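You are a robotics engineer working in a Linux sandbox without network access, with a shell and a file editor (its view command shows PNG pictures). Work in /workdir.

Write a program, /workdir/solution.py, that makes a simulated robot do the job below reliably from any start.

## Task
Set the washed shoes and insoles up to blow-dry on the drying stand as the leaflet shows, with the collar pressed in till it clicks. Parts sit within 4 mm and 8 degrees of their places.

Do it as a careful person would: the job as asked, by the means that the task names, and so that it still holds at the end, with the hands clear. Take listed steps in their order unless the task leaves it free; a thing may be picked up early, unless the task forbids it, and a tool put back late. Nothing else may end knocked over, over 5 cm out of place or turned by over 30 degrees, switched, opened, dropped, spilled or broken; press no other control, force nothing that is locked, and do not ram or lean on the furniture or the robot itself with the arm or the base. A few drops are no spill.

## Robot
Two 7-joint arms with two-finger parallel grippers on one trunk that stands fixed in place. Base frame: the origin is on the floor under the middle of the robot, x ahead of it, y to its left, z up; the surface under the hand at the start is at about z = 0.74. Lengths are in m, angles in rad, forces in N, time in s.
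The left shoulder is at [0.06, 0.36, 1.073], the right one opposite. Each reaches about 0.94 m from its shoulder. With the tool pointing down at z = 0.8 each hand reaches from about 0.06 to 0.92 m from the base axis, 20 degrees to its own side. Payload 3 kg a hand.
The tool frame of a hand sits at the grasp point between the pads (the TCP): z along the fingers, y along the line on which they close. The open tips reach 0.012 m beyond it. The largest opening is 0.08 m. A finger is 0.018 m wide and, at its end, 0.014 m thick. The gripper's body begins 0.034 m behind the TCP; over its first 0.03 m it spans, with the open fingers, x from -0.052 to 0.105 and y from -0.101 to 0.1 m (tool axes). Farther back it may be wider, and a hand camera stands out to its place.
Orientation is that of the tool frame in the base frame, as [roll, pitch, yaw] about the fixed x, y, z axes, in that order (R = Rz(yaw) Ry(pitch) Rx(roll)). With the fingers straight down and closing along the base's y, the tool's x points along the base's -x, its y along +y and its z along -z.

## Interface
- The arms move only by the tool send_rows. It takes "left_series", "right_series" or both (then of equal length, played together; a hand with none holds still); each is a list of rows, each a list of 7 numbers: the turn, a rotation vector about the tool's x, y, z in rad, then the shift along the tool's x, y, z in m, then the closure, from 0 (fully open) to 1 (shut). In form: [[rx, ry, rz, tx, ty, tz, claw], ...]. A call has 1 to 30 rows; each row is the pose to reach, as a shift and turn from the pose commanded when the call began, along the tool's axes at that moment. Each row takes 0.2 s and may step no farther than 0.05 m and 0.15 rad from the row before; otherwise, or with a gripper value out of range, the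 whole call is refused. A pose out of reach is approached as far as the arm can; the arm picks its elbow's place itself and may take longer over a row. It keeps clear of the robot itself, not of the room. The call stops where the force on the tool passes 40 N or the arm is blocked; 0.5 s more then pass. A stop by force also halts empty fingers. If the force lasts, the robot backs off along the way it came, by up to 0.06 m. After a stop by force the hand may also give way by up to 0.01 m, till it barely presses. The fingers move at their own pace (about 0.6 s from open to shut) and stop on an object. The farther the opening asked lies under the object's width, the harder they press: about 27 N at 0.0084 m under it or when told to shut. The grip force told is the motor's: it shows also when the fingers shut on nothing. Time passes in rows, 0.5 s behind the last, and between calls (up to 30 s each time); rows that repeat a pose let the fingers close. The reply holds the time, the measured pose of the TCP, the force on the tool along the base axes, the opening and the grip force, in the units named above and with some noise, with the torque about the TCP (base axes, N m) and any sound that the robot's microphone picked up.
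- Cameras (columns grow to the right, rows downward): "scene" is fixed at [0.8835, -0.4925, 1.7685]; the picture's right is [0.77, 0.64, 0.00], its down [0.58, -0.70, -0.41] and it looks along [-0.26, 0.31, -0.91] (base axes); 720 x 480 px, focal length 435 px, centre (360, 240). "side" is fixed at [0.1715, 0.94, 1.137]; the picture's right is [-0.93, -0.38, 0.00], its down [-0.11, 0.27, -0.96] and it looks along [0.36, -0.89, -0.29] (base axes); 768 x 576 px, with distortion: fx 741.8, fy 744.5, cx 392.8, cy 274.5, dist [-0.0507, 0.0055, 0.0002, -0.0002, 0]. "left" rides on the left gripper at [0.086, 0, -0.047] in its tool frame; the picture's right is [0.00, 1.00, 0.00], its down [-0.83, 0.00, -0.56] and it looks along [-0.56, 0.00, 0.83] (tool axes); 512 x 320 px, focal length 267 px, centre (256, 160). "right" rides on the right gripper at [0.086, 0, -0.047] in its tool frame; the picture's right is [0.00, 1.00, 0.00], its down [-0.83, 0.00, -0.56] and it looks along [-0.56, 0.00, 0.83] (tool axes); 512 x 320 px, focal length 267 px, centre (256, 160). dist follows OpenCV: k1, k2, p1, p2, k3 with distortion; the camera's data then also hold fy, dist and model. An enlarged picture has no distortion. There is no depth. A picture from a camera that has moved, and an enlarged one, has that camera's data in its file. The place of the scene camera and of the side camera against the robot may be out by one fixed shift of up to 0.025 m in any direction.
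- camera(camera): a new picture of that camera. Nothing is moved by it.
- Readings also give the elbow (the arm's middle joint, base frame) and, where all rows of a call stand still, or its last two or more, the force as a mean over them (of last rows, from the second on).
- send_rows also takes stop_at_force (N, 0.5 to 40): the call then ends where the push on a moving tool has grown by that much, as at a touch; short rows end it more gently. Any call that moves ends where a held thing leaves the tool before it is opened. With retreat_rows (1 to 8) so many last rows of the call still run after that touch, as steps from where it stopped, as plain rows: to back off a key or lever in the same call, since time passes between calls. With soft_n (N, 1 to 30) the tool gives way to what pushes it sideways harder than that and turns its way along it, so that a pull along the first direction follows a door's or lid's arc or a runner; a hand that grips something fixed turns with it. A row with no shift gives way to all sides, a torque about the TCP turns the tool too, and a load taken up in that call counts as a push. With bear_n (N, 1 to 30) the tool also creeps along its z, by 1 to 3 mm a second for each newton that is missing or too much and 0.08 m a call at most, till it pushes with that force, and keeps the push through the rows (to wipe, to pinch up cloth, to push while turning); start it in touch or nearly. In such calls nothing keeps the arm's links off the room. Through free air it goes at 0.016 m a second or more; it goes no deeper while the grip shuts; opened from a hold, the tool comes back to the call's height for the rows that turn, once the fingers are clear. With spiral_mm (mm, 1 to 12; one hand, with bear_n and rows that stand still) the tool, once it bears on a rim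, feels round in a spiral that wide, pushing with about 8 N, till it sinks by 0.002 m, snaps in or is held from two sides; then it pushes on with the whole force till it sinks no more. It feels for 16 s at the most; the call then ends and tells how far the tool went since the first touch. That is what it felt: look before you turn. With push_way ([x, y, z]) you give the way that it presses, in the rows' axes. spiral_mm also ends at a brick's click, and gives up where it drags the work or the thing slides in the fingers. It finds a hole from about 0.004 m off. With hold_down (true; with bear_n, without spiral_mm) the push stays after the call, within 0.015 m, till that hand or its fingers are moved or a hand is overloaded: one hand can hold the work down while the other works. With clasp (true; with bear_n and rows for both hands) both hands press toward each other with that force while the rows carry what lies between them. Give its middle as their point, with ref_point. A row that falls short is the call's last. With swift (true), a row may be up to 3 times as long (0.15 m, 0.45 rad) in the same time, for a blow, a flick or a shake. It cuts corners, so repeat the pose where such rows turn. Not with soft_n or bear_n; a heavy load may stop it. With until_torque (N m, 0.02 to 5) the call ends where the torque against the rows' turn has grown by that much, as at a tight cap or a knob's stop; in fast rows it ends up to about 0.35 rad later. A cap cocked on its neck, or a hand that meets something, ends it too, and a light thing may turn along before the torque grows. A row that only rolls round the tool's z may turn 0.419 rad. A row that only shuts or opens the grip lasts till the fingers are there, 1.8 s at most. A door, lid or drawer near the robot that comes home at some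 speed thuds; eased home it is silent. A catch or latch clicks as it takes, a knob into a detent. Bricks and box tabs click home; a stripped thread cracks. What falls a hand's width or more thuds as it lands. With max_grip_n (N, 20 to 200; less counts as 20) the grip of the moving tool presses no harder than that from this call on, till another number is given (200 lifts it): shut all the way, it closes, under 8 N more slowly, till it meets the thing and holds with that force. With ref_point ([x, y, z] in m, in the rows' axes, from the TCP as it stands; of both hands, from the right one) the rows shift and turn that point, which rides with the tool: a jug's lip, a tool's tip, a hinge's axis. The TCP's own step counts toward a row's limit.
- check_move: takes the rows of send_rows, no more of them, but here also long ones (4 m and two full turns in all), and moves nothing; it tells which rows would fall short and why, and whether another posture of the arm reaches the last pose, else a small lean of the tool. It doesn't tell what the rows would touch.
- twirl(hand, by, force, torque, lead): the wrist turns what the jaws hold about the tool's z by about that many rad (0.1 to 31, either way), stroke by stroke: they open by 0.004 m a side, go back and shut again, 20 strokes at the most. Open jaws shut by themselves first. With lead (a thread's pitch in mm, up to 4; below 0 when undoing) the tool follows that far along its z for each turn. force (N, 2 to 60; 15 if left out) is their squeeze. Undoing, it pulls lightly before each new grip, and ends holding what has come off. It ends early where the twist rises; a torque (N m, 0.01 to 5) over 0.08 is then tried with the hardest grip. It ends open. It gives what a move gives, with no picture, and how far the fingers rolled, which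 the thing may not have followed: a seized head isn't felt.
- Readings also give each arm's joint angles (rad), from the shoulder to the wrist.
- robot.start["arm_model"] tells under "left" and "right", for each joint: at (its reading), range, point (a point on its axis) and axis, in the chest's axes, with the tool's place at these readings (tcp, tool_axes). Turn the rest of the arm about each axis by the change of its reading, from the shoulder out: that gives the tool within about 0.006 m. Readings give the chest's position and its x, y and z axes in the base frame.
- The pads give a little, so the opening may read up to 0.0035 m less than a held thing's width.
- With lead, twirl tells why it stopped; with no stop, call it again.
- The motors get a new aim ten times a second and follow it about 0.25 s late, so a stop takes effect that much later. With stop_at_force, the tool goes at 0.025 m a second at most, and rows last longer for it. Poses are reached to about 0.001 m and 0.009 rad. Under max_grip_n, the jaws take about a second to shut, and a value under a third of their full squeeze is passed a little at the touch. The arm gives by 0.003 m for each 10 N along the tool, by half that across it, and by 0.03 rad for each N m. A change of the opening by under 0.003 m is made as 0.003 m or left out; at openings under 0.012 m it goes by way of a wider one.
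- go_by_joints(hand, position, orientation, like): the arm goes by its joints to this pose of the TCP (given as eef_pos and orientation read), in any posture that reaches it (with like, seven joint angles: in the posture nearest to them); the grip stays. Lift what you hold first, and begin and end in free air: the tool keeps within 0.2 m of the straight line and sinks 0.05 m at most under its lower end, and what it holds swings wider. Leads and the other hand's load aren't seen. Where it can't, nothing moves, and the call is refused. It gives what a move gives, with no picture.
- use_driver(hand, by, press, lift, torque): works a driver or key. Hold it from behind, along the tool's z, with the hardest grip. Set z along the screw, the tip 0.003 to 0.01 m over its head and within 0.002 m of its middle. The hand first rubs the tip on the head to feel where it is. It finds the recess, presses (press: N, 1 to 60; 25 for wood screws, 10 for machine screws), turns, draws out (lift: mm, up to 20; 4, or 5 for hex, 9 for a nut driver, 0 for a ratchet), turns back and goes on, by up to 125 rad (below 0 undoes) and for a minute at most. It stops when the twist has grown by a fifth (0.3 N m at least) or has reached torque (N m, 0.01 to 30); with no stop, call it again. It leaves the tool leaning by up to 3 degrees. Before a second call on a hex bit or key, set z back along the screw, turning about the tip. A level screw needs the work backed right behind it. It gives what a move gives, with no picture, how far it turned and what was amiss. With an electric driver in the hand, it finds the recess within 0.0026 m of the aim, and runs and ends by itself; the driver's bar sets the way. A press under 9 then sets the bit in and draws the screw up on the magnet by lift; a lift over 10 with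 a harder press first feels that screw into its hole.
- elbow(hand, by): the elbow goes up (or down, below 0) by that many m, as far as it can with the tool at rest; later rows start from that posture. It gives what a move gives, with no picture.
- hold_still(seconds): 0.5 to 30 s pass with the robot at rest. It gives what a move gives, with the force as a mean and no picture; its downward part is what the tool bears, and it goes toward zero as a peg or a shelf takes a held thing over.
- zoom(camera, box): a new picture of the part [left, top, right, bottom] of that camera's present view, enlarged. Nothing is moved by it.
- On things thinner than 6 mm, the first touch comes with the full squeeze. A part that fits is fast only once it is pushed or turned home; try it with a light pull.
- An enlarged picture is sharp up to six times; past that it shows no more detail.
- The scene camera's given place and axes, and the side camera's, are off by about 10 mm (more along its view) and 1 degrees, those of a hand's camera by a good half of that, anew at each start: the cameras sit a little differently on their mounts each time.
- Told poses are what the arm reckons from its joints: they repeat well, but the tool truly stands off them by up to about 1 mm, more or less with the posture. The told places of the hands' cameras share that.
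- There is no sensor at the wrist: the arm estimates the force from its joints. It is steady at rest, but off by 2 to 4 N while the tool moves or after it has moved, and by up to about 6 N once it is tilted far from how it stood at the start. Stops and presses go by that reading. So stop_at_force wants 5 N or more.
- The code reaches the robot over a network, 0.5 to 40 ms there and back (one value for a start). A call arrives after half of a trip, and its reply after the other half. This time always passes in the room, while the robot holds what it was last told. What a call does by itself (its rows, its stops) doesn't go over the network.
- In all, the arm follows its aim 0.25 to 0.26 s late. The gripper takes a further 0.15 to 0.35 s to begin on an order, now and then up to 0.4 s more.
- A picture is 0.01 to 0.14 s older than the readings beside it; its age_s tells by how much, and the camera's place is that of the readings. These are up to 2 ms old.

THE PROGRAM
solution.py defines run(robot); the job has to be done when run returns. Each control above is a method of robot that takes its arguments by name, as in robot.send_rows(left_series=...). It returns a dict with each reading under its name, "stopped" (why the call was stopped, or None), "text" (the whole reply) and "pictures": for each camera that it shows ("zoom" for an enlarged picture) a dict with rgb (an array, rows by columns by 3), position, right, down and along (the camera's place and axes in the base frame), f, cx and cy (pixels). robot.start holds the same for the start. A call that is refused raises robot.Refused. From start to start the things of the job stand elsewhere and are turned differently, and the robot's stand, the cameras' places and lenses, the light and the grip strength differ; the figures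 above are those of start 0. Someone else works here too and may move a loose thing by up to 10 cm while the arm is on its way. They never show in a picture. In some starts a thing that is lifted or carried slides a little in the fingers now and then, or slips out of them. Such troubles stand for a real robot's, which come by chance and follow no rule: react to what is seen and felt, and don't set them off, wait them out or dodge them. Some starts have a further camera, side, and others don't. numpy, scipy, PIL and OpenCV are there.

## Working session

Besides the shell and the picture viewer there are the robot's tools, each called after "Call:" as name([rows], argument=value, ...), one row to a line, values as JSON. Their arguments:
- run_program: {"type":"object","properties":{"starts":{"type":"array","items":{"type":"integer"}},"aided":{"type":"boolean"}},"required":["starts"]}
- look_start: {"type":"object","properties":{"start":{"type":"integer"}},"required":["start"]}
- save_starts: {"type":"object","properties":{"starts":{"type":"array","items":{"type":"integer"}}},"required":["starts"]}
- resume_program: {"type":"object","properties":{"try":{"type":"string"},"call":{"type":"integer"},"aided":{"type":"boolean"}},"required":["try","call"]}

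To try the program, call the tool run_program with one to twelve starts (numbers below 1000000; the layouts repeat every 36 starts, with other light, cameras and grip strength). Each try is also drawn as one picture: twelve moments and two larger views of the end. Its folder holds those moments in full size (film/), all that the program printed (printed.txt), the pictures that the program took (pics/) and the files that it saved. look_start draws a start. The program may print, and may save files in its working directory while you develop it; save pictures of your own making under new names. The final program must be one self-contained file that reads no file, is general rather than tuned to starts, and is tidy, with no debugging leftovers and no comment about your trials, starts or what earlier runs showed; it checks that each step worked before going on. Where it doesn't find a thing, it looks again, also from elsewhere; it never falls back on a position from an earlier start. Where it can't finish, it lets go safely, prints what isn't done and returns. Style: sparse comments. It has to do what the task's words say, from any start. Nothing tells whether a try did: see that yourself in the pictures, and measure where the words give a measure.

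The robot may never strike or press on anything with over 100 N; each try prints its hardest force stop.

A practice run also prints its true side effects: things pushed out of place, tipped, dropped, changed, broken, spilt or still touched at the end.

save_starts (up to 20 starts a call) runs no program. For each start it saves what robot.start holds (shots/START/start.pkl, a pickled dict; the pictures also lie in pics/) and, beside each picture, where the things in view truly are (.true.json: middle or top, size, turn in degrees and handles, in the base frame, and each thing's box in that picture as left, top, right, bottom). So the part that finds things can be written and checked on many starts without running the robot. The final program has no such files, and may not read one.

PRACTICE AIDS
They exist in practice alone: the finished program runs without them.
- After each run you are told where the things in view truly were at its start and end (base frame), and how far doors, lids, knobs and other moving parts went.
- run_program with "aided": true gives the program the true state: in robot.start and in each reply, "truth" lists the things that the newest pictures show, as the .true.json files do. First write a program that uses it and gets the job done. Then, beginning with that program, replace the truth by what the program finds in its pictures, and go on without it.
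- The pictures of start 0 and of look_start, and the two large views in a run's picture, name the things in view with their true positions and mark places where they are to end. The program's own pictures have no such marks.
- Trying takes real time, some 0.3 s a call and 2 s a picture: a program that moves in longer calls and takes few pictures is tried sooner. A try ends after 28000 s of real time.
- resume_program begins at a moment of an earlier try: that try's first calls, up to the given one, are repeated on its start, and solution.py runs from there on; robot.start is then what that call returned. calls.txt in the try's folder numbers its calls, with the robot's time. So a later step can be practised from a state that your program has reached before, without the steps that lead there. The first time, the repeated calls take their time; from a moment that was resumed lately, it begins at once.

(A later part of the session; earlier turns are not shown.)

```bash
cd /workdir; sed -n 1,350p src/g_job.py
```

```text
# ---------------------------------------------------------------- knowing where things are

NEAR = (14, 25)
ROUGHLY = (7, 14)
LEANS = np.array([shift(z=5) @ turn(x=lean) @ shift(z=-5) for lean in (-5, 0, 5)])
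NUDGES = np.array([(0, 0), (0, 5), (0, -5), (5, 0), (-5, 0), (7, 7), (7, -7), (-7, 7), (-7, -7)])


class Scene:
    """The arms, the things on the table and the ways to keep track of them.

    built_in holds the seats of the parts that later ones cover; they are known by the stand's place.
    lost holds the things that were last forgotten, as a hint where to look for them.
    """

    def __init__(self, robot):
        self.arms = {side: Arm(robot, side) for side in SIDES}
        self.table, self.things, self.built_in = Table(), [], {}
        self.setbacks, self.aim, self.lost = [], None, []
        for side, arm in self.arms.items():
            arm.partner = self.arms[other_side(side)]

    def all(self, kind):
        return [thing for thing in self.things if thing.kind is kind]

    def others(self, *things):
        return [other for other in self.things if other not in things]

    def held(self):
        return [arm.held for arm in self.arms.values() if arm.held]

    def missing(self):
        return [kind for kind in KINDS if len(self.all(kind)) < kind.count]

    def forget(self, thing):
        self.things.remove(thing)
        self.lost = [thing, *self.lost[:3]]

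    def headroom(self):
        """The height up to which there may be things that aren't known."""
        return max(({LEAFLET: 265, DRYER: 190}.get(kind, 80) for kind in self.missing()), default=0)

    def room(self, *without):
        return Room(self.others(*without), self.table, self.headroom(), self.setbacks)

    def present(self, *without):
        """The room with the arms where they are now."""
        hands = {side: (arm.T, arm.gap) for side, arm in self.arms.items()}
        return Room(self.others(*without), self.table, self.headroom(), self.setbacks, hands)

    @property
    def stand(self):
        return self.all(STAND)[0]

    def sitter(self, seat, leeway):
        """The thing that rests within the leeway (mm, degrees) of the seat, if any."""
        home = self.stand.T @ seat.local @ seat.sag
        for thing in self.others(*self.held()):
            if thing.kind is seat.kind and np.less(seat.kind.misfit(thing.T, home), leeway).all():
                return thing

    def go(self, arm, T):
        """Takes the hand to T in stretches and sets the elbow right between them, the more often the nearer the wall."""
        room = self.present(arm.held)
        poses = room.route(arm, T)
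        while True:
            elbows = posture(arm.side, np.array([arm.T, *poses[:10]]))[2]
            stretch = int(np.clip((elbows[:, 1].min() - self.table.right - 100) / 12, 3, 10))
            if abs(arm.joints[2]) > 0.035 * stretch and room.gap(arm.side, arm.T, arm.gap, arm.load) > 16:
                arm.unwind()
            if not poses:
                return
            stretch = 3 if abs(arm.joints[2]) > 0.5 else stretch
            arm.follow(poses[:stretch])
            poses = poses[stretch:]

    def go_look(self, arm, T):
        """Takes an empty hand as far towards a viewpoint as it gets."""
        arm.opening = WIDE
        try:
            self.go(arm, T)
        except Slip:
            raise
        except Mishap as mishap:
            log('LOOK', mishap)
            self.setbacks.append((arm.side, T))
            self.back_off(arm)

    def back_off(self, arm):
        """Draws an empty hand gently out of whatever it is in."""
        if not arm.held and self.present().gap(arm.side, arm.T, WIDE) < 12:
            back = arm.T @ shift(z=-50)
            arm.play(between(arm.T, back if back[2, 3] > arm.T[2, 3] else shift(z=20) @ back, 12, 6), stop_at_force=15)

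    def park(self, arm):
        if apart(arm.T, PARK[arm.side])[0] > 20:
            self.go(arm, PARK[arm.side])

    def use(self, side):
        self.park(self.arms[side].partner)
        return self.arms[side]

    def views(self, side, spots, distance, headings=(None,)):
        """Pictures of those spots that the hand can get a look at."""
        arm, views = self.use(side), []
        for spot, heading in itertools.product(spots, headings):
            T = self.room().viewpoint(side, np.array(spot, float), distance, heading)[1]
            if T is not None:
                self.go_look(arm, T)
                views.append(arm.picture())
        return views

    def overview(self, side, offset=0):
        sign = 1 if side == 'left' else -1
        spots = [(x + offset, sign * (y + offset), 0) for x, y in ((470, 130), (820, 130), (820, 400), (470, 400))]
        return self.views(side, spots, 430)

    def glances(self, spot, distance=300):
        """Pictures of the spot from three sides, by the empty hand that gets there best."""
        options = []
        for side in SIDES:
            cost, T = self.room().viewpoint(side, spot, distance)
            if T is not None and not self.arms[side].held:
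                options.append((cost + length(T[:3, 3] - self.arms[side].T[:3, 3]) / 300, side, heading_of(T @ DOWN)))
        if not options:
            return []
        _, side, yaw = min(options)
        return self.views(side, [spot], distance, yaw + np.array([-65, 0, 65]))

    def survey(self):
        """Measures the table, finds the things and sets the hands' cameras right."""
        views, arms = [], list(self.arms.values())
        for arm in arms:
            own = self.overview(arm.side)
            arm.white = white_of(own)
            locate_fingers(arm, own)
            if arm.side == 'left':
                self.table.measure(own)
            views += own
        self.find(views, (LEAFLET, STAND))
        if self.all(STAND):
            calibrate(arms, [self.stand], views, (8, 6, 4, 3, 2))
        self.find(views)
        self.seek(views, False)
        for side, headings in (('right', (-50, 20, 90)), ('left', (-90, -20, 50))):
            views += self.views(side, [self.stand.middle], 330, headings)
        calibrate(arms, [self.stand], views, (6, 4, 3))
        for arm in arms:
            locate_fingers(arm, views)
        calibrate(arms, self.things, views, (6, 4, 2.5, 1.5, 1.5))

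    def sightings(self, clues, kind, fallen):
        """The best guesses at one more thing of the kind, with their scores."""
        found = [clues.search(kind)] if fallen or kind is not INSOLE else []
        for rack in self.all(RACK) if kind is INSOLE else ():
            found += clues.racked(rack, [y for y in (-20, 20) if all(
                length(apply(rack.T, (0, y, 41)) - insole.middle) > 15 for insole in self.all(INSOLE))])
        for holder in self.all(HOLDER) if kind is DRYER else ():
            found.append(clues.choose(kind, holder.T @ IN_HOLDER.local @ SPINS))
        found += [clues.refine(Thing(kind, t.T), t.spread is LOOSE) for t in self.lost if t.kind is kind]
        if fallen and kind.candidates:
            if self.all(STAND):
                seats = np.array([self.stand.T @ seat.local @ seat.sag for seat in SEATS if seat.kind is kind])
                found += [clues.refine(Thing(kind, T @ alike)) for T in seats for alike in kind.alike]
            score, thing = clues.search(kind, True)
            found.append((score - 0.15, thing))
        return found

    def find(self, views, kinds=KINDS, fallen=False):
        """Adds the missing things that the views show."""
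        clues = Clues(views, self.others(*self.held()), self.table)
        for kind in kinds:
            misses = 0
            while kind in self.missing() and misses < 2:
                score, thing = max(self.sightings(clues, kind, fallen), key=first, default=(0, None))
                log('find', kind.name, round(score, 2), thing and six(thing.T))
                if score < kind.needs:
                    misses += 1
                else:
                    self.things.append(thing)
                    clues.add(thing)

    def seek(self, views, fallen=True):
        """Looks over the whole table, and again from other places, as long as something is missing."""
        for offset in (-40, 50, 0):
            if not self.missing():
                return
            for side in SIDES:
                if not self.arms[side].held:
                    views = views[-10:] + self.overview(side, offset)
            self.find(views, fallen=fallen or not offset)
        if self.missing():
            raise Stuck(f'the {self.missing()[0].name} cannot be found')

    def track(self, thing, views, spread=None):
        """Fits the thing anew, with whatever is seated on it, and returns the share of its outline that is found."""
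        riders = {self.sitter(seat, NEAR) for seat in SEATS} - {None} if thing.kind is STAND else ()
        before, level, others = thing.T, thing.level, self.others(thing)
        if spread is None:
            spread = SLIDING if thing.spread is LOOSE and len(views) < 2 else thing.spread
        starts = [before, *level @ LEANS] if thing.on_edge else before @ thing.kind.alike
        found = best_fit(thing, views, others, starts, spread)
        if found < 0.88 and not thing.on_edge:
            starts = [shift(*level[:2, :2] @ nudge) @ thing.T for nudge in NUDGES]
            found = best_fit(thing, views, others, starts, spread, enough=0.88)
        tell_ends(thing, views, others)
        for rider in riders:
            rider.T = thing.T @ inv(before) @ rider.T
        return found

    def update(self, views):
        """Corrects the things that the views show well and forgets those that are gone."""
        for thing in self.others(*self.held(), *self.all(LEAFLET), *self.built_in):
            spots, others = apply(thing.T, thing.kind.marks[0]), self.others(thing)
            good = [view for view in views if length(view.T[:3, 3] - thing.middle) < 520
                    and view.project(spots)[1].mean() > (0.95 if thing.kind is DRYER else 0.6)
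                    and len(view.outline(thing, others)[0]) > 25]
            if len(good) > 1 and self.track(thing, good) < 0.42:
                self.forget(thing)

    def review(self, spot):
        """Takes a fresh look around the spot and finds whatever is no longer where it was."""
        views = self.glances(spot)
        self.update(views)
        if self.missing():
            known = list(self.things)
            self.find(views, fallen=True)
            self.seek(views)
            for thing in self.others(*known):
                views = self.glances(thing.middle, 150 + thing.mesh.radius)
                self.forget(thing)
                self.find(views, [thing.kind], True)
            for thing, seat in self.built_in.items() if self.all(STAND) else ():
                thing.T = self.stand.T @ seat.local


# ---------------------------------------------------------------- the job

def slides(tool, grip, drops, tilts, sides):
    """Poses to which a held thing may have slid and turned between the pads, the likeliest first."""
    down = -tool[2, :3] * (1, 0, 1)
    aside = np.cross(down, (0, 1, 0))
    tries = itertools.product((0, 7, 14, 21, -7, 29)[:drops], (0, -9, 9, -18, 18, -28, 28, -38, 38)[:tilts],
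                              (0, -9, 9)[:sides])
    return [tool @ shift(*(drop * down + x * aside)) @ turn(y=tilt) @ inv(grip)
            for drop, tilt, x in sorted(tries, key=np.linalg.norm)]


class Job(Scene):
    def __init__(self, robot):
        super().__init__(robot)
        self.tries, self.done, self.clicked = dict.fromkeys(SEATS, 0), set(), False
        self.failures = 0

    def filled(self, seat):
        """Whether the seat holds its thing. What was found right once is allowed a wider error of measurement."""
        if seat.kind is COLLAR:
            return self.clicked and bool(self.sitter(seat, ROUGHLY))
        if self.sitter(seat, seat.leeway * (1.3 if seat in self.done else 1)):
            self.done.add(seat)
            return True
        self.done.discard(seat)
        return False

    def next_seats(self):
        """The open seats of the first step that isn't finished; after several tries a rough fit has to do."""
        steps = ([seat for seat in seats if not (self.filled(seat) or self.tries[seat] > 3 and self.sitter(seat, ROUGHLY))]
                 for seats in STEPS)
        return next(filter(None, steps), [])

    def free_spots(self, thing, room):
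        """Up to four places in the middle of the table that have room for the thing."""
        spots, chosen = itertools.product(range(420, 700, 45), range(-360, 361, 45)), []
        for spot in sorted(spots, key=lambda s: abs(s[0] - 540) + abs(s[1])):
            if len(chosen) < 4 and all(length(np.subtract(spot, other)) > 120 for other in chosen):
                if room.to_things([(*spot, 15)], 200) > thing.mesh.radius + 25:
                    chosen.append(spot)
        return chosen

    def stations(self, thing, room):
        """Places where the thing can be put down to be taken anew."""
        kind, stops = thing.kind, []
        if kind is INSOLE:
            rack = self.all(RACK)[0]
            return [Stop(kind, [rack.T @ seat.local @ twin], 0, seat, rack) for seat in IN_RACK for twin in RACK.twins
                    if room.to_things(apply(rack.T @ seat.local, [(0, 0, 35)])) > 10]
        yaws = (0,) if kind.round else range(0, 360 // len(kind.twins), 30)
        for spot, yaw, rest in itertools.product(self.free_spots(thing, room), yaws, kind.rests):
            T = turn(z=yaw) @ rest
            stops.append(Stop(kind, [shift(*(spot - apply(T, thing.mesh.centre)[:2])) @ T]))
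        if kind is DRYER:
            stops += [Stop(kind, [base.T @ seat.local @ shift(z=z) @ spin for z in (0, 8, 16)], (0, 1, 2), seat, base)
                      for base, seat in ((self.all(HOLDER)[0], IN_HOLDER), (self.stand, IN_COLLAR)) for spin in SPINS]
        return stops

    def goal(self, seat):
        home = self.stand.T @ seat.local
        if seat.kind is not INSOLE:
            return Stop(seat.kind, [home], seat=seat, base=self.stand)
        leans = span(21, 3)
        sunk = np.minimum(20, 2.1 / np.tan(np.radians(abs(leans) + 0.01)))
        return Stop(INSOLE, [home @ shift(z=20 - d / 2) @ turn(x=a) @ shift(z=-d / 2) for a, d in zip(leans, sunk)],
                    (leans / 5) ** 2, seat, self.stand)

    def plan(self, thing, goal, *without):
        """The cost and the carries: direct if that is easy, else by way of a station or of the other hand."""
        kind, room, source, own = thing.kind, self.room(thing, *without), Stop(thing.kind, [thing.T]), []
        if thing.on_edge:
            leans = span(21, 3)
            poses = [thing.level @ shift(z=10) @ turn(x=lean) @ shift(z=-10) for lean in leans]
            source = Stop(kind, poses, (leans / 3) ** 2, actual=thing.T)
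        for arm in self.arms.values():
            if arm.held:
                source, own = InHand(arm), [Grasp(arm.grip, arm.grasp.width, 8, 0, arm.grasp.spare)]
        best = cheapest(room, kind.holds() + own, [source, goal], np.inf)
        for enough, spare, start in ((28, False, source), (50, True, source), (50, True, Handover(kind, source))):
            if best[0] > enough:
                stops = [start, goal, *self.stations(thing, room)]
                best = min(best, cheapest(room, kind.holds(spare) + own, stops, best[0]), key=first)
        return best

    def watch(self, arm, thing, both=False):
        """Fits the thing to a close picture of one hand or of both, and raises Mishap if it isn't there."""
        views = [hand.picture(thing) for hand in (arm, arm.partner)[:1 + both]]
        spread, least = ((4 * both, 2, 0, 0.08, 0, 0.02), 0.3) if thing.on_edge else (None, 0.5)
        if self.track(thing, views, spread) < least:
            raise Mishap(f'the {thing.kind.name} is not where it was', thing)

    def take(self, arm, thing, where, grasp, opening):
        """Grips the thing as if it lay at where; False if it has moved so far that a new plan is needed."""
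        def frame():
            return thing.level if thing.on_edge else thing.T

        seen_as, T = inv(frame()) @ where, where @ grasp.T
        self.aim, arm.opening = (arm.side, T), opening
        self.go(arm, T @ shift(z=-STANDOFF))
        for look in range(6):
            self.watch(arm, thing)
            before, T = T, frame() @ seen_as @ grasp.T
            if np.greater(apart(T, where @ grasp.T), (8, 8)).any():
                return False
            arm.line(T @ shift(z=-45 if look else -55))
            if look and np.less(apart(T, before), (2.5, 3)).all():
                break
        racked = thing.on_edge and self.rack_of(thing)
        self.grip(arm, thing, T, grasp)
        if racked:
            self.ease(arm, racked)
```

```bash
cd /workdir; sed -n 351,700p src/g_job.py
```

```text
        return True

    def rack_of(self, insole):
        return next((rack for rack in self.all(RACK) if length(rack.middle - insole.middle) < 50), None)

    def ease(self, arm, rack):
        """An insole that leans outward jams in the rack, so it is set upright, which draws the rack a little nearer."""
        insole = arm.held
        lean = np.degrees(np.arcsin(insole.T[2, 1]))
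        way = -np.sign(lean) * insole.level[:3, 1]
        if abs(lean) > 7 and dot(way, insole.middle - rack.middle) > 0:
            angle = min(abs(lean) - 4, 10)
            pull = shift(*3.5 * angle * way)
            upright = insole.T @ shift(z=10) @ turn(x=-np.sign(lean) * angle) @ shift(z=-10)
            for thing in [rack] + [other for other in self.others(insole) if other.on_edge and self.rack_of(other)]:
                thing.T = pull @ thing.T
            log('EASE', lean, pull[:3, 3])
            arm.line(pull @ upright @ arm.grip, 3)

    def grip(self, arm, thing, T, grasp):
        """Goes in along the fingers to T, shuts them and checks the hold."""
        opening, upright = arm.opening, thing.T[2, 2] > 0.9999 and thing.kind is not INSOLE
        arm.settle(T @ shift(z=-45))
        stopped = arm.feel(T, 9)
        if apply(T, hand_corners(opening))[:, 2].min() < 2.5:
            stopped = stopped or arm.feel(shift(z=-4) @ T, 6)
            arm.settle(shift(z=0.7) @ arm.T if stopped else T)
        if apart(arm.T, T)[0] > 3.5:
            raise Mishap(f'the hand met something on its way to the {thing.kind.name}', thing)
        grip = grasp.T @ shift(z=(inv(T) @ arm.T)[2, 3])
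        arm.open(0)
        arm.held, arm.grasp, arm.grip, arm.seen, arm.width = thing, grasp, grip, None, arm.gap
        arm.unsure = thing.kind is INSOLE
        if not arm.grips(grasp) or abs(arm.gap - grasp.width) > 6 or self.check_grip(arm) < 0.3:
            arm.held = None
            arm.open(opening)
            raise Mishap(f'the {thing.kind.name} is not well between the fingers', thing)
        if upright and np.less(apart(arm.grip, grip), (4, 4)).all():
            arm.grip = grip

    def fit_held(self, arm, view, starts, spread):
        """The share of the held thing's outline that is found from the best of these starts, and the grip there."""
        thing, others = arm.held, self.others(arm.held)
        found = best_fit(thing, [view], others, starts, spread, arm.T, 0.9)
        if thing.kind is DRYER and found < 0.9:
            found = best_fit(thing, [view], others, thing.T @ DRYER.alike, spread, arm.T)
        grip, thing.T = inv(thing.T) @ arm.T, arm.T @ inv(arm.grip)
        return found, grip

    def check_grip(self, arm):
        """Measures how the held thing sits in the fingers and returns the share of its outline that is found.

        After the first time only a clear slide counts.
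        """
        thing = arm.held
        if thing.kind is DRYER and arm.grasp.close:
            arm.unsure = True
            return 1
        view, edge_on = arm.picture(thing), thing.kind is INSOLE and arm.grasp.width < 6
        if arm.seen is None or edge_on:
            spread = (0, 1, 0, 0, 0, 0) if edge_on else (2, 1, 2, 0.01, 0.06, 0.01)
            found, arm.grip = self.fit_held(arm, view, [arm.T @ inv(arm.grip)], spread)
            arm.seen = arm.grip
        else:
            thing.T = arm.T @ inv(arm.seen)
            found = fit(thing, [view], self.others(thing), (1,), np.zeros(6), arm.T)
            better, seen = self.fit_held(arm, view, slides(arm.T, arm.seen, 4, 5, 1), (2, 1, 2, 0.04, 0.06, 0.02))
            log('regrip', round(found, 2), round(better, 2), six(inv(seen) @ arm.seen))
            if better > found + 0.07 and (arm.unsure or np.greater(apart(inv(seen), inv(arm.seen)), (2, 3)).any()):
                found, arm.grip, arm.seen = better, arm.grip @ inv(arm.seen) @ seen, seen
                log('ADOPT')
            arm.unsure |= found < 0.6 or max(apart(arm.seen, arm.grasp.T)) > 7 or abs(arm.gap - arm.width) > 2
        thing.T = arm.T @ inv(arm.grip)
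        return found

    def call_helper(self, arm):
        """Brings the other hand to where it sees the held thing from the side; False if that fails."""
        helper, thing, room = arm.partner, arm.held, self.present()
        rim = apply(inv(arm.grip), thing.mesh.hull[::len(thing.mesh.hull) // 40 + 1])

        def rate(T):
            eye = apply(inv(arm.T) @ T, CAMERA[:3, 3])
            hidden = hand_mesh(round(arm.gap)).hides(eye, rim).mean()
            crowded = max(110 - room.to_other_arm(helper.side, T, WIDE, bulk(helper.side, T)), 0)
            return 40 * hidden + 30 * (1 - abs(unit(eye)[1])) ** 2 + (crowded / 25) ** 2

        T = room.viewpoint(helper.side, thing.middle - 15 * UP, 340, slopes=(20, 32, 44), rate=rate)[1]
        if T is not None:
            self.go_look(helper, T)
        return T is not None and apart(helper.T, T)[0] < 80

    def look_across(self, arm):
        """Measures with the other hand's camera how the held thing has slid and turned between the pads."""
        view = arm.partner.picture(arm.held, 35)
        found, grip = self.fit_held(arm, view, slides(arm.T, arm.grip, 6, 9, 3), (9, 1, 9, 0, 0.2, 0))
        grip = grip @ shift(y=(inv(grip) @ arm.grip)[1, 3])
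        log('across', arm.held.kind.name, round(found, 2), six(inv(grip) @ arm.grip), truth_of(arm.held))
        if found > 0.6 and max(apart(inv(grip), inv(arm.grip))) > 1.2:
            arm.grip = arm.seen = grip
            arm.held.T = arm.T @ inv(grip)

    def hand_over(self, giver, where, twin, grasp):
        """Brings the held thing to where the other hand can take it with that grasp, and passes it on."""
        thing, taker = giver.held, giver.partner
        self.aim = giver.side, where
        self.lift(giver)
        self.go(giver, where)
        self.check_grip(giver)
        self.aim, taker.opening = (taker.side, thing.T @ twin @ grasp.T), grasp.opening
        self.go(taker, thing.T @ twin @ grasp.T @ shift(z=-STANDOFF))
        self.check_grip(giver)
        if giver.unsure:
            self.look_across(giver)
        self.grip(taker, thing, thing.T @ twin @ grasp.T, grasp)
        giver.held = None
        giver.open(giver.grasp.opening)
        giver.line(giver.T @ shift(z=-STANDOFF), 12)
        self.park(giver)

    def check_base(self, arm, base):
        """Corrects the base's place as far as the hand's camera shows it."""
        if base:
            view = arm.picture()
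            shown = len(view.outline(base, self.others(base))[0])
            log('base shown', shown)
            if shown > 80 and self.track(base, [view], (2, 2, 0, 0, 0, 0.006)) < 0.45:
                raise Mishap(f'the {base.kind.name} is not where it was', base)

    def lift(self, arm):
        if arm.held.mesh.lowest(arm.held.T) < 70:
            arm.line(shift(z=35) @ arm.T, 8)

    def put(self, arm, stop, where, opening):
        """Carries the held thing to where, seats it and lets go."""
        thing, seat, base = arm.held, stop.seat, stop.base
        local = inv(base.T) @ where if base else None
        short = max(local[2, 3] - seat.local[2, 3], 0) if seat else 0
        depth = seat.depth - short if seat else 0
        way = where[:3, 2] if depth else UP

        def above(height):
            return shift(*(height * way)) @ (base.T @ local if base else where) @ arm.grip

        def left():
            return dot(arm.T[:3, 3] - above(0)[:3, 3], way)

        def check_room():
            if self.room(thing).gap(arm.side, above(0), arm.gap) < -2 or np.isinf(strain(arm.side, above(0))):
                raise Mishap(f'the {thing.kind.name} has turned too far in the fingers')

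        def measure():
            nonlocal watched
            self.check_grip(arm)
            if arm.unsure and watched is None:
                watched = self.call_helper(arm)
            if watched:
                self.look_across(arm)
            check_room()

        def bear(force, **options):
            reply = arm.play([arm.T] * 8, bear_n=force, push_way=(-way @ arm.T[:3, :3]).tolist(), **options)
            self.clicked |= thing.kind is COLLAR and 'snap' in reply['text']

        self.aim, watched = (arm.side, above(0)), None
        check_room()
        in_place = np.less(apart(thing.T, where), NEAR).all() and left() < 4
        if in_place:
            arm.settle(shift(z=2) @ arm.T)
        else:
            self.lift(arm)
            self.go(arm, above(depth + 35))
        for height in (2,) if in_place else (depth + 12, depth + (12 if thing.kind is INSOLE else 5)):
            self.check_base(arm, base)
            measure()
            if arm.feel(above(height), 12):
                arm.line(shift(z=20) @ arm.T, 8)
                raise Mishap(f'the {thing.kind.name} met something on its way down')
            arm.settle(above(height))
        arm.feel(above(0 if short > 1 else -3), 7)
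        log('touch: left', round(left(), 1))
        if left() > 3:
            measure()
        if depth and left() > 5:
            bear(9, soft_n=5)
            log('bear: left', round(left(), 1), 'off', six(inv(above(left())) @ arm.T))
        if depth and left() > 5 and thing.kind is not INSOLE:
            bear(9, spiral_mm=3)
            log('spiral: left', round(left(), 1), 'off', six(inv(above(left())) @ arm.T))
        if abs(left()) > (6 if depth else 9):
            arm.line(above(depth + 20), 8)
            raise Mishap(f'the {thing.kind.name} does not go down into its place')
        if seat and seat.push > 7:
            bear(seat.push)
        if seat and thing.kind is COLLAR and not self.clicked:
            bear(30)
        log('put: left', round(left(), 1))
        arm.held, thing.T = None, base.T @ seat.local @ turn(z=heading_of(local)) @ seat.sag if base else where
        arm.open(min(opening, arm.gap + 12))
        arm.line(arm.T @ shift(z=-STANDOFF), 12)
        self.check_base(arm, base)
        self.watch(arm, thing, bool(watched))
        if base: log('placed', six(inv(base.T @ seat.local @ seat.sag) @ thing.T), np.round(thing.kind.misfit(thing.T, base.T @ seat.local @ seat.sag), 1), truth_of(thing))

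    def drag(self, thing):
        """Draws a thing that cannot be gripped where it lies towards open space, with the shut fingers on its top."""
        room, points = self.room(thing), apply(thing.T, thing.mesh.cloud)
        top = points[(points[:, 2] - 0.4 * length((points - thing.middle)[:, :2])).argmax()]
        points = points[points[:, 2] > points[:, 2].min() + 3][::3] + UP

        def promise(way):
            gaps = np.array([room.distances(points + share * way, 45) for share in (0, 0.15, 0.3, 0.6, 1)])
            blocked = (gaps < 3).mean(1)
            return (gaps[-1].mean() - 150 * (blocked.max() - blocked[0]) - length(top + way - (560, 0, 0)) / 12
                    + RANDOM.normal())

        way = max((45 * spin[:3, 0] for spin in SPINS), key=promise)
        poses = np.array([shift(*top) @ spin @ turn(y=tilt) @ DOWN @ shift(z=-12) @ turn(z=flip)
                          for spin in SPINS[::2] for tilt in (0, 25, 45) for flip in (0, 90, 180, 270)])
        options = sorted((cost + 6 * (1 + T[2, 2]), side, k) for side in SIDES
                         for k, (T, cost) in enumerate(zip(poses, strain(side, poses) + room.doubt(side, poses))))
        for cost, side, k in options:
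            T = shift(z=6) @ poses[k]
            if np.isfinite(cost) and all(room.toll(side, shift(*share * way) @ T, 0, 0) < 8 for share in (0, 0.5, 1)):
                arm = self.use(side)
                log('DRAG', side, top.round(), way.round(), six(T @ DOWN))
                self.aim, arm.opening = (side, T), 0
                self.go(arm, shift(z=45) @ T)
                arm.feel(shift(z=-14) @ T, 6)
                arm.play(between(arm.T, shift(*way) @ arm.T, 3, 3), bear_n=6, push_way=(-T[2, :3]).tolist())
                arm.line(shift(z=55) @ arm.T)
                thing.T = shift(*way) @ thing.T
                return

    def bring(self, seats):
        """Takes one step towards filling one of the seats."""
        kind = seats[0].kind
        for seat in SEATS[:SEATS.index(seats[0])]:
            if seat.kind in (JOINER, CARTRIDGE) and seat.kind is not kind:
                self.built_in[self.sitter(seat, ROUGHLY)] = seat
        settled = [self.sitter(seat, ROUGHLY) for seat in SEATS if seat.kind is kind and seat not in seats]
        things = self.held() or [thing for thing in self.all(kind) if thing not in settled]
        seat = max(seats, key=lambda seat: (self.stand.T @ seat.local)[0, 3])
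        for thing in list(things):
            spot = apply(inv(self.stand.T), thing.middle)
            if (abs(spot[:2]) < (170, 115)).all():
                things, seat = [thing], min(seats, key=lambda seat: length(seat.local[:3, 3] - spot))
        cost, carries, thing = min([(*self.plan(thing, self.goal(seat)), thing) for thing in things], key=first)
        log('plan', kind.name, round(cost, 1), len(carries), carries and type(carries[0][0]).__name__)
        if cost > 50 and self.sitter(seat, 1.5 * seat.leeway if carries else ROUGHLY):
            self.tries[seat] += 4
            return
        if not carries or self.failures % 5 == 4:
            for arm in self.arms.values():
                if arm.held:
                    self.set_down(arm)
                    raise Mishap(f'the {kind.name} was not held well enough', thing)
            if not thing.on_edge and not (kind is DRYER and thing.T[2, 2] > 0.9) and not self.sitter(seat, NEAR):
                self.drag(thing)
            raise Mishap(f'there is no way to bring the {kind.name} to its place', thing)
        source, stop, side, g = carries[0]
        passing, taking = isinstance(source, Handover), (source, side, g)
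        if passing:
            pick, meeting, twin = source.choice(side, g)
            taking = source.source, 1 - side, pick
        arm = self.use(SIDES[taking[1]])
        if not arm.held:
            where, opening = taking[0].choice(*taking[1:])
            if not self.take(arm, thing, where, stop.holds[taking[2]], opening):
                return
        if passing:
            self.hand_over(arm, meeting, twin, stop.holds[g])
        else:
            self.tries[seat] += stop.seat is seat
            self.put(arm, stop, *stop.choice(side, g))

    def recover(self, mishap):
        """Backs away and takes stock."""
        thing = mishap.thing
        if self.aim and not isinstance(mishap, Slip):
            self.setbacks.append(self.aim)
        spot = (thing.middle if thing else self.aim[1][:3, 3]) * (1, 1, 0)
        for arm in self.arms.values():
            self.back_off(arm)
            arm.unsure = True
        if thing in self.others(*self.held()):
            self.forget(thing)
        if self.missing() or not self.held():
            self.review(spot)

    def work(self):
        self.survey()
        trouble, checked = None, False
        for _ in range(90):
            try:
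                if trouble or self.missing():
                    mishap, trouble = trouble or Mishap('something is missing'), None
                    self.recover(mishap)
                elif self.next_seats():
                    checked = False
                    self.bring(self.next_seats())
                    self.failures = 0
                elif not checked:
                    self.review(self.all(DRYER)[0].middle)
                    self.review(self.stand.middle)
                    checked = True
                else:
                    return
            except Mishap as mishap:
                log('MISHAP', mishap)
                trouble, self.failures = mishap, self.failures + 1
                if self.failures > 16:
                    raise Stuck(str(mishap)) from mishap

    def set_down(self, arm):
        """Lowers the held thing as it is, on a free spot if there is one, and lets go."""
        thing = arm.held
        for spot in self.free_spots(thing, self.room(thing))[:1]:
            with contextlib.suppress(Mishap):
                self.lift(arm)
                self.go(arm, shift(*(spot - thing.middle[:2]), 60 - thing.mesh.lowest(thing.T)) @ arm.T)
        for _ in range(4):
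            if not arm.held or arm.feel(shift(z=-100) @ arm.T, 7):
                break
        arm.held = None
        arm.open(arm.gap + 14)
        self.back_off(arm)

    def finish(self):
        """Gets the hands empty and clear, and tells what isn't done."""
        for arm in sorted(self.arms.values(), key=lambda arm: arm.T[2, 3]):
            with contextlib.suppress(Mishap, arm.robot.Refused):
                if arm.held:
                    self.set_down(arm)
                self.park(arm)
        undone = [seat.kind.name for seat in SEATS if not (self.all(STAND) and self.filled(seat))]
        print('Not in place: ' + ', '.join(undone) if undone else 'All parts are in place.')
        for seat in SEATS:
            t = self.sitter(seat, (30, 40)); log('END', seat.kind.name, t and np.round(seat.kind.misfit(t.T, self.stand.T @ seat.local @ seat.sag), 1))


def run(robot):
    job = Job(robot)
    try:
        job.work()
    except (Mishap, Stuck, robot.Refused) as reason:
        print(f'Cannot go on: {reason}')
    job.finish()
```

```bash
cd /workdir; cp -r src bak/src8; cat src/z_dev.py; cat tools/state.py; cat tmp/je.py; ls runs | tail -14; cat tools/sum.sh
```

```text
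# ---------------------------------------------------------------- development only
import pickle, time, traceback, warnings; warnings.filterwarnings('ignore')
np.set_printoptions(suppress=True, precision=2, linewidth=200)
NAMES = {'drying stand': STAND, 'leaflet': LEAFLET, 'wooden insole holder': RACK, 'wooden dryer holder': HOLDER,
         'washed green shoe': SHOE, 'washed insole': INSOLE, 'pipe joiner': JOINER, 'air spout': SPOUT,
         'scent cartridge': CARTRIDGE, 'dryer collar': COLLAR, 'travel hair dryer': DRYER}
FUMBLE = []
DEV = dict(n=0, t=0, truth={}, views=[])
LOG = open('log.txt', 'w') if __name__ != 'solution' else None
def log(*a): print('[%d %.0fs]' % (DEV['n'], DEV['t']), *a, file=LOG, flush=True)
def six(T):
    return np.r_[T[:3, 3], Rotation.from_matrix(T[:3, :3]).as_euler('xyz', degrees=True)].round(1)
def truth_of(thing):
    c = [(np.array(t['centre']) * 1000 - TABLE, t) for t in DEV.get('now') or [] if NAMES.get(t['name']) is thing.kind]
    if not c: return ''
    p, t = min(c, key=lambda c: length(c[0] - thing.middle))
    return 'truth-est %s tilt %s/%.0f' % (((p - thing.middle) @ thing.T[:3, :3]).round(1), t['tilt'], np.degrees(np.arccos(min(1, thing.T[2, 2]))))
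class Spy:
    def __init__(s, robot):
        s.robot, s.start, s.Refused = robot, robot.start, robot.Refused
        s.note(robot.start)
    def note(s, r):
        DEV['t'] = r.get('time', DEV['t'])
        if r.get('truth') and r.get('pictures'):
            job = DEV.get('job')
            for t in r['truth']:
                c = np.array(t['centre']) * 1000 - TABLE
                mine = [length(th.middle - c) for th in job.all(NAMES.get(t['name']))] if job else []
                key = (t['name'], tuple(c.round(-1)))
                if mine and min(mine) > 8 and key not in DEV['truth']:
                    DEV['truth'][key] = 1; log('TRUTH off', t['name'], round(min(mine), 1), c, t['yaw'], t['tilt'])
            DEV['now'] = r['truth']; DEV.setdefault('alltruth', []).extend(r['truth'])
    def __getattr__(s, name):
        def call(**kw):
            DEV['n'] += 1
            try: r = getattr(s.robot, name)(**kw)
            except s.Refused as e: log('REFUSED', name, str(e)[:200]); raise
            s.note(r)
            opts = {k: v for k, v in kw.items() if 'series' not in k}
            if name == 'send_rows':
                side = 'left' if 'left_series' in kw else 'right'
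                snd = [l for l in r['text'].split('\n') if 'sound' in l.lower() or 'heard' in l.lower()]
                if 'spiral_mm' in kw: log('  SPIRAL', [l for l in r['text'].split('\n') if not l.startswith(('left', 'right', 'time', 'chest', 'truth'))][:4])
                if r['stopped'] or 'bear_n' in kw or snd:
                    log('  rows', {k: v for k, v in opts.items() if k != 'push_way'}, 'F', np.array(r[side + '_contact_force']), 'gap', r[side + '_finger_gap'], 'STOP', (r['stopped'] or '').replace('the force on the tool changed by as much as was asked; the commanded pose now lies on the row', 'FORCE#').split('#')[0][:250], snd)
                if not r['stopped'] and 'short' in r['text']: log('  SHORT', [l[:300] for l in r['text'].split('\n') if 'short' in l])
                if False:
                    DEV['shown'] = 1; log({k: v for k, v in r.items() if k not in ('truth', 'pictures', 'arm_model') and 'left' not in k and 'right' not in k and k != 'text'}); log(r['text'][:300])
            if name == 'elbow': log('  elbow', kw['hand'], r['stopped'], DEV.get('q' + kw['hand']), '->', np.array(r[kw['hand'] + '_joint angles']), r['text'][:100].split('\n')[0])
            if name == 'go_by_joints':
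                log('  unwind', kw['hand'], r['stopped'], DEV.get('q' + kw['hand']), '->', np.array(r[kw['hand'] + '_joint angles']), 'off %.1f' % length(1e3 * (np.array(r[kw['hand'] + '_eef_pos']) - kw['position'])))
            for sd in SIDES:
                if sd + '_joint angles' in r:
                    DEV['q' + sd] = q = np.array(r[sd + '_joint angles']); DEV['drift'] = max(DEV.get('drift', 0), abs(q[2]))
            return r
        return call
_fit = fit
def fit(thing, views, others, reaches, spread, frame=None):
    before = thing.T.copy()
    q = _fit(thing, views, others, reaches, spread, frame)
    if reaches is not NARROWING: return q
    quiet = frame is not None and (spread[0] == 9 or any(a.held is thing and a.seen is not None for a in DEV['job'].arms.values()))
    if quiet and q < DEV.get(('q', DEV['n']), 0): return q
    DEV['q', DEV['n']] = q
    if frame is None:
        key = ('f', DEV['n'], id(thing))
        if q < DEV.get(key, -1) + 0.05: return q
        DEV[key] = q
    if frame is None: log(' fit', thing.kind.name, len(views), 'q %.2f' % q, six(thing.T), 'moved %.1f %.1f' % apart(before, thing.T))
    elif not quiet: log(' grip', thing.kind.name, 'q %.2f' % q, 'delta', six(inv(frame) @ thing.T @ inv(before) @ frame))
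    if len(views) == 1:
        v = views[0]; im = cv2.convertScaleAbs(v.rgb[..., ::-1], alpha=1.2)
        for u in v.project(v.outline(thing, others)[0])[0]: cv2.circle(im, tuple(int(x) for x in (u - 0.5) * 16), 8, (0, 0, 255), -1, cv2.LINE_AA, 4)
        cv2.imwrite('fit_%03d_%s.jpg' % (DEV['n'], thing.kind.name[:6].strip()), im)
    return q
_cal = calibrate
def calibrate(arms, things, views, reaches):
    t0 = time.process_time(); before = [t.T.copy() for t in things]
    _cal(arms, things, views, reaches)
    log('mounts', {a.side: np.r_[a.mount[:3, 3], np.degrees(untwist(a.mount)[3:])] for a in arms}, 'cpu %.1f' % (time.process_time() - t0))
    for t, b in zip(things, before):
      if max(apart(b, t.T)) > 2.5: log('   ', t.kind.name, six(t.T), 'moved %.1f %.1f' % apart(b, t.T))
_pic = Arm.picture
def picture(s, *a):
    v = _pic(s, *a); job = DEV['job']
    DEV['views'].append(dict(n=DEV['n'], side=s.side, T=s.T, gap=s.gap, mount=s.mount, white=s.white, f=v.f, cx=v.centre[0], cy=v.centre[1],
                             png=cv2.imencode('.png', v.rgb)[1].tobytes(), truth=DEV.get('now'),
                             things=[(t.kind.name, t.T.copy(), t is s.held) for t in job.things]))
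    return v
Arm.picture = picture
_init = Job.__init__
def init(s, robot):
    _init(s, robot); DEV['job'] = s
Job.__init__ = init
_open = Arm.open
def open_(s, o):
    _open(s, o); log('  open', s.side, round(o, 1), '-> gap', round(s.gap, 1), 'F', s.force, 'q', s.joints)
Arm.open = open_
_take = Job.take
def take(s, arm, thing, where, grasp, opening):
    log('TAKE', arm.side, thing.kind.name, 'grasp', six(grasp.T @ DOWN), 'opening', opening, 'tool', six(where @ grasp.T @ DOWN))
    return _take(s, arm, thing, where, grasp, opening)
Job.take = take
_put = Job.put
def put(s, arm, stop, where, opening):
    log('PUT', six(where), 'tool', six(where @ arm.grip @ DOWN), 'F', arm.force)
    th = arm.held
    if th.kind.name in FUMBLE and stop.seat in SEATS:
        FUMBLE.remove(th.kind.name); rng = np.random.default_rng(int(1e3 * abs(th.T[0, 3])))
        s.lift(arm); room = s.room(th)
        for k in range(300):
            spot = np.r_[th.middle[:2] + rng.uniform() * (s.stand.middle - th.middle)[:2] + rng.normal(size=2) * (30 + k / 2), 0]
            R = twist(np.r_[0, 0, 0, unit(np.r_[rng.normal(size=2), 0]) * np.radians(rng.uniform(35, 70))]) @ pose(th.T[:3, :3], 0)
            R[:3, 3] = spot - R[:3, :3] @ th.mesh.centre; R[2, 3] += 45 - th.mesh.lowest(R)
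            if s.table.holds(spot, 110) and room.to_things([spot + 15 * UP], 200) > th.mesh.radius + 10 and room.toll(arm.side, R @ arm.grip, 80, 80) < 3 and strain(arm.side, R @ arm.grip) < 3: break
        s.go(arm, R @ arm.grip); arm.held = None; arm.open(80); arm.line(arm.T @ shift(z=-60))
        raise Slip('FUMBLED ' + th.kind.name, th)
    _put(s, arm, stop, where, opening)
Job.put = put
_run = run
def run(robot):
    t0 = time.time()
    try: _run(Spy(robot))
    except Exception: log(traceback.format_exc()); print(traceback.format_exc()[-120:])
    if 'truth' in robot.start:
        T = {}
        for t in robot.camera(camera='scene')['truth'] + DEV.get('now', []): T.setdefault((t['name'], tuple(t['centre'])), t)
        T = list(T.values()); st = [t for t in T if NAMES[t['name']] is STAND]; out = []
        if st:
            B = shift(*(np.array(st[0]['centre']) * 1000 - TABLE - (0, 0, 21))) @ turn(z=st[0]['yaw'])
            for seat in SEATS:
                H = B @ seat.local; want = apply(H, seat.kind.mesh.centre)
                c = [(length(np.array(t['centre']) * 1000 - TABLE - want), k) for k, t in enumerate(T) if NAMES[t['name']] is seat.kind]
                if c:
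                    d, k = min(c); t = T[k]; n = 180 if seat.kind is CARTRIDGE else 360
                    dy = 0 if seat.kind.round else (t['yaw'] - st[0]['yaw'] + n / 2) % n - n / 2
                    out.append('%s %.1f/%d/%d' % (seat.kind.name[:3], d, dy, t['tilt']))
                    log('TRUE', seat.kind.name, ((np.array(t['centre']) * 1000 - TABLE - want) @ B[:3, :3]).round(1), dy, t['tilt'])
                else: out.append(seat.kind.name[:3] + ' ?')
        print(' '.join(out)); log('TRUE', ' '.join(out))
    pickle.dump(DEV['views'], open('views.pkl', 'wb'))
    print('real %.0f robot %.0f calls %d q3 %.2f' % (time.time() - t0, DEV['t'], DEV['n'], DEV['drift']))
from tools.off import *
def job_at(run, i=-1):
    D=pickle.load(open(f'/workdir/runs/{run}/views.pkl','rb')); d=D[i]
    job=Job.__new__(Job); job.things=[Thing(BYNAME[n],T.copy()) for n,T,h in d['things']]
    job.table=Table()
    arms,V=load(run,lambda d:d['i']<4,None)
    locate_fingers(arms['left'],V); arms['left'].white=white_of(V); job.table.measure(V)
    job.arms=arms; job.tries=dict.fromkeys(SEATS,0); job.clicked=True; job.done=set(); job.setbacks=[]
    for a in arms.values(): a.T=PARK[a.side]; a.opening=a.gap=80
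    return job
from tools.off import *
import sys
n=0
for run in sys.argv[1:]:
    arms,V=load(run,lambda d:any(n=='joiner' for n,_,_ in d['things']))
    for v in V:
        th=things_of(v)
        for t in th:
            if t.kind is not JOINER: continue
            tr=[x for x in v.d['truth'] or [] if x['name']=='pipe joiner' and length(np.array(x['centre'])*1000-TABLE-t.middle)<2]
            if not tr: continue
            S.log=lambda *a:None
            b=t.T; tell_ends(t,[v],[o for o in th if o is not t]); n+=1
            if t.T is not b: print(run,v.d['n'],tr[0]['tilt'],'flip')
print(n)
041_start55
041_start57
042_start36
042_start37
042_start38
042_start39
042_start40
042_start41
042_start42
042_start44
042_start45
042_start47
042_start50
042_start55
#!/bin/bash
# short summary of runs
for d in /workdir/runs/$1*; do echo "== $(basename $d) $(tail -1 $d/printed.txt)"; grep -E "MISHAP|LOOK|REFUSED|Error|Stuck|thud|ADOPT|DRAG|EASE|plan .* ([3-9][0-9]\.|inf)" $d/log.txt | cut -c1-${2:-130} | head -${3:-12}; done
```

```bash
cd /workdir; d=runs/042_start50; ls $d | head -30; grep -vE "base shown|fit stand|regrip|unwind" $d/log.txt | cut -c1-170 | head -70
```

```text
calls.txt
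film
film.png
fit_091_shoe.jpg
fit_093_shoe.jpg
fit_100_shoe.jpg
fit_104_stand.jpg
fit_105_shoe.jpg
fit_110_stand.jpg
fit_111_shoe.jpg
fit_119_stand.jpg
fit_120_shoe.jpg
fit_122_shoe.jpg
fit_124_shoe.jpg
fit_131_shoe.jpg
fit_136_shoe.jpg
fit_141_stand.jpg
fit_142_shoe.jpg
fit_150_stand.jpg
fit_151_shoe.jpg
fit_154_insole.jpg
fit_156_insole.jpg
fit_163_insole.jpg
fit_167_stand.jpg
fit_168_insole.jpg
fit_173_insole.jpg
fit_176_stand.jpg
fit_177_insole.jpg
fit_178_insole.jpg
fit_186_stand.jpg
[31 45s] find leaflet 1.13 [915.2 -82.6  -0.   -0.   -0.  -87.8]
[31 45s] find stand 1.17 [560.8 -86.9  -0.   -0.    0.  -20.3]
[31 45s] mounts {'left': array([ 3.98,  2.72,  4.2 , -0.43, -0.36, -0.11]), 'right': array([-3.56,  4.22, -7.9 ,  0.25, -0.36,  0.15])} cpu 0.1
[31 45s]     stand [563.8 -85.7  -0.   -0.    0.  -20.2] moved 3.2 0.1
[31 45s] find dryer holder 1.44 [ 738.5 -339.3    0.    -0.    -0.    89.7]
[31 45s] find insole rack 1.24 [742.5 206.7  -0.    0.   -0.  -87.7]
[31 45s] find shoe 1.26 [493.  154.7   0.    0.    0.    8.5]
[31 45s] find shoe 0.98 [580.6 319.2   0.   -0.    0.  -44.2]
[31 45s] find insole 1.31 [722.2 206.3  10.    2.2  -0.  -87.5]
[31 45s] find insole 1.07 [763.3 207.   10.    4.6  -0.  -87.6]
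[31 45s] find spout 1.43 [ 644.1 -352.     0.     0.     0.   -75.6]
[31 45s] find spout 1.09 [ 386.7 -524.4   -0.    -0.     0.     3.9]
[31 45s] find cartridge 1.19 [ 428.5 -374.5   -0.    -0.     0.    47.6]
[31 45s] find collar 1.58 [ 554.  -402.7    0.     0.     0.     9.8]
[31 45s] find dryer 1.31 [ 803.5 -445.6   21.2  -84.6    7.5  -61.9]
[31 45s] FLIP
[31 45s] FLIP
[31 45s] find joiner 1.24 [ 679.4 -450.5   -0.    -0.    -0.    -0.6]
[31 45s] FLIP
[31 45s] FLIP
[31 45s] find joiner 0.63 [ 629.1 -361.4    0.    -0.    -0.    39.4]
[31 45s] FLIP
[31 45s] FLIP
[31 45s] find joiner 0.64 [ 629.1 -361.2   -0.    -0.    -0.    35.9]
[38 67s] TRUTH off pipe joiner 127.9 [ 610. -558.   31.] -98.0 0
[64 111s] find joiner 1.19 [ 610.2 -558.     0.    -0.    -0.   -66.4]
[88 149s] mounts {'left': array([ 3.97,  2.73,  4.21, -0.46, -0.45, -0.04]), 'right': array([-3.57,  4.22, -7.9 ,  0.21, -0.32,  0.12])} cpu 0.1
[88 149s] mounts {'left': array([ 3.98,  2.73,  4.21, -0.41, -0.38, -0.07]), 'right': array([-3.67,  4.33, -7.9 ,  0.27, -0.26,  0.1 ])} cpu 1.4
[88 149s]     leaflet [918.8 -82.   -0.   -0.   -0.  -87.6] moved 3.7 0.1
[88 149s] plan shoe 12.1 1 Stop
[88 149s] TAKE left shoe grasp [14.  0. 40.  0.  0.  0.] opening 71.5 tool [590.7 309.1  40.   -0.    0.  -44.4]
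[91 156s]  fit shoe 1 q 0.94 [581.3 318.6   0.   -0.    0.  -44.2] moved 0.6 0.1
[93 157s]  fit shoe 1 q 0.99 [581.1 318.6   0.   -0.    0.  -44. ] moved 0.2 0.2
[99 166s]   open left 0 -> gap 52.2 F [-0.1  0.3 -0.7] q [ 0.15  0.5  -0.05  2.25  0.05  0.39 -0.71]
[100 166s]  grip shoe q 0.99 delta [ 2.7  0.3 -0.3 -0.1 -1.6 -0.5]
[100 166s] PUT [522.3 -24.1  12.   -0.   -0.  -20.3] tool [535.4 -28.9  51.7  -0.   -0.  -20.3] F [-0.1  0.3 -0.7]
[116 182s] touch: left -0.1
[116 182s] put: left -0.1
[117 184s]   open left 64.2 -> gap 64.2 F [-1.2  0.6 -1. ] q [ 0.64  0.63  0.04  1.95 -0.05  0.56  0.36]
[120 186s]  fit shoe 1 q 0.97 [523.6 -25.1  12.   -0.   -0.  -20.2] moved 1.4 0.2
[120 186s] placed [ 1.3 -0.7 -0.  -0.   0.   0.2] [1.4 0.2] truth-est [-0.2  0.2  0.5] tilt 0/0
[120 186s] plan shoe 14.5 1 Stop
[120 186s] TAKE left shoe grasp [14.  0. 40.  0.  0.  0.] opening 71.5 tool [506.5 157.4  40.   -0.    0.    7.8]
[122 190s]  fit shoe 1 q 0.93 [494.3 155.6  -0.    0.    0.    8.4] moved 1.7 0.6
[124 191s]  fit shoe 1 q 0.97 [494.3 155.7  -0.    0.    0.    8.5] moved 0.1 0.1
[130 199s]   open left 0 -> gap 52.0 F [-1.7  0.   0.8] q [ 0.49  0.43 -0.05  2.4   0.07  0.32  0.53]
[131 199s]  grip shoe q 1.00 delta [ 3.6  0.3  0.1 -0.3 -1.1 -0.2]
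[131 199s] PUT [ 492.1 -106.5   12.    -0.    -0.   -20.4] tool [ 505.2 -111.4   51.5   -0.    -0.   -20.4] F [-1.7  0.   0.8]
[147 215s]   rows {'stop_at_force': 7} F [-1.8 -0.9 -1.2] gap 0.052 STOP stopped in row 2 (left hand): FORCE []
[147 215s] touch: left 0.1
[147 215s] put: left 0.1
[148 217s]   open left 58.5 -> gap 57.9 F [-1.5 -0.7 -1.1] q [ 0.75  0.7   0.07  1.81 -0.08  0.63  0.51]
[151 219s]  fit shoe 1 q 0.94 [ 490.7 -106.4   12.    -0.    -0.   -20.3] moved 1.8 0.1
[151 219s] placed [-1.6 -0.7  0.  -0.   0.   0.1] [1.8 0.1] truth-est [0.6 0.8 0.5] tilt 0/0
[151 219s] plan insole 15.6 1 Stop
[151 219s] TAKE left insole grasp [-15.   0.  34.   0.   0.   0.] opening 20 tool [762.6 222.7  44.    0.    0.  -87.5]
[154 228s]  fit insole 1 q 0.93 [762.1 207.6  10.    3.   -0.  -87.9] moved 1.1 1.9
[156 229s]  fit insole 1 q 0.93 [762.3 207.6  10.    3.   -0.  -87.9] moved 0.1 0.0
[162 237s]   open left 0 -> gap 3.5 F [-2.7  0.9  0.1] q [ 0.05  0.9   0.17  1.47 -0.2   0.78 -1.24]
[163 237s]  grip insole q 0.96 delta [ 0.  0. -0.  0. -0.  0.]
[163 237s] PUT [542.9  30.6  12.   -3.   -0.  -20.3] tool [529.4  37.5  45.6  -3.   -0.  -20.3] F [-2.7  0.9  0.1]
[173 253s] across insole 0.92 [-2.6  0.   0.2  0.  -0.3  0. ] truth-est [ 1.6 -0.3 -0.5] tilt 3/3
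[178 255s] across insole 0.93 [ 0.2  0.  -0.2 -0.   0.   0. ] truth-est [-0.2 -0.4  0.9] tilt 3/3
[183 262s]   rows {'stop_at_force': 7} F [-2.4  0.1  1.7] gap 0.0035 STOP stopped in row 9 (left hand): FORCE []
[183 262s] touch: left 0.3
[183 262s] put: left 0.3
[184 263s]   open left 11 -> gap 10.6 F [-2.5  0.1  1.5] q [ 0.48  0.55  0.11  2.14 -0.01  0.45  0.23]
[188 265s]  fit insole 2 q 0.89 [543.1  31.1  12.   -2.4   0.  -20. ] moved 0.8 2.4
[188 265s] placed [ 0.3  0.8 -0.  -2.4  0.   0.4] [0.9 2.4] truth-est [-1.2 -0.9  0.8] tilt 3/2
[188 265s] plan insole 16.1 1 Stop
```

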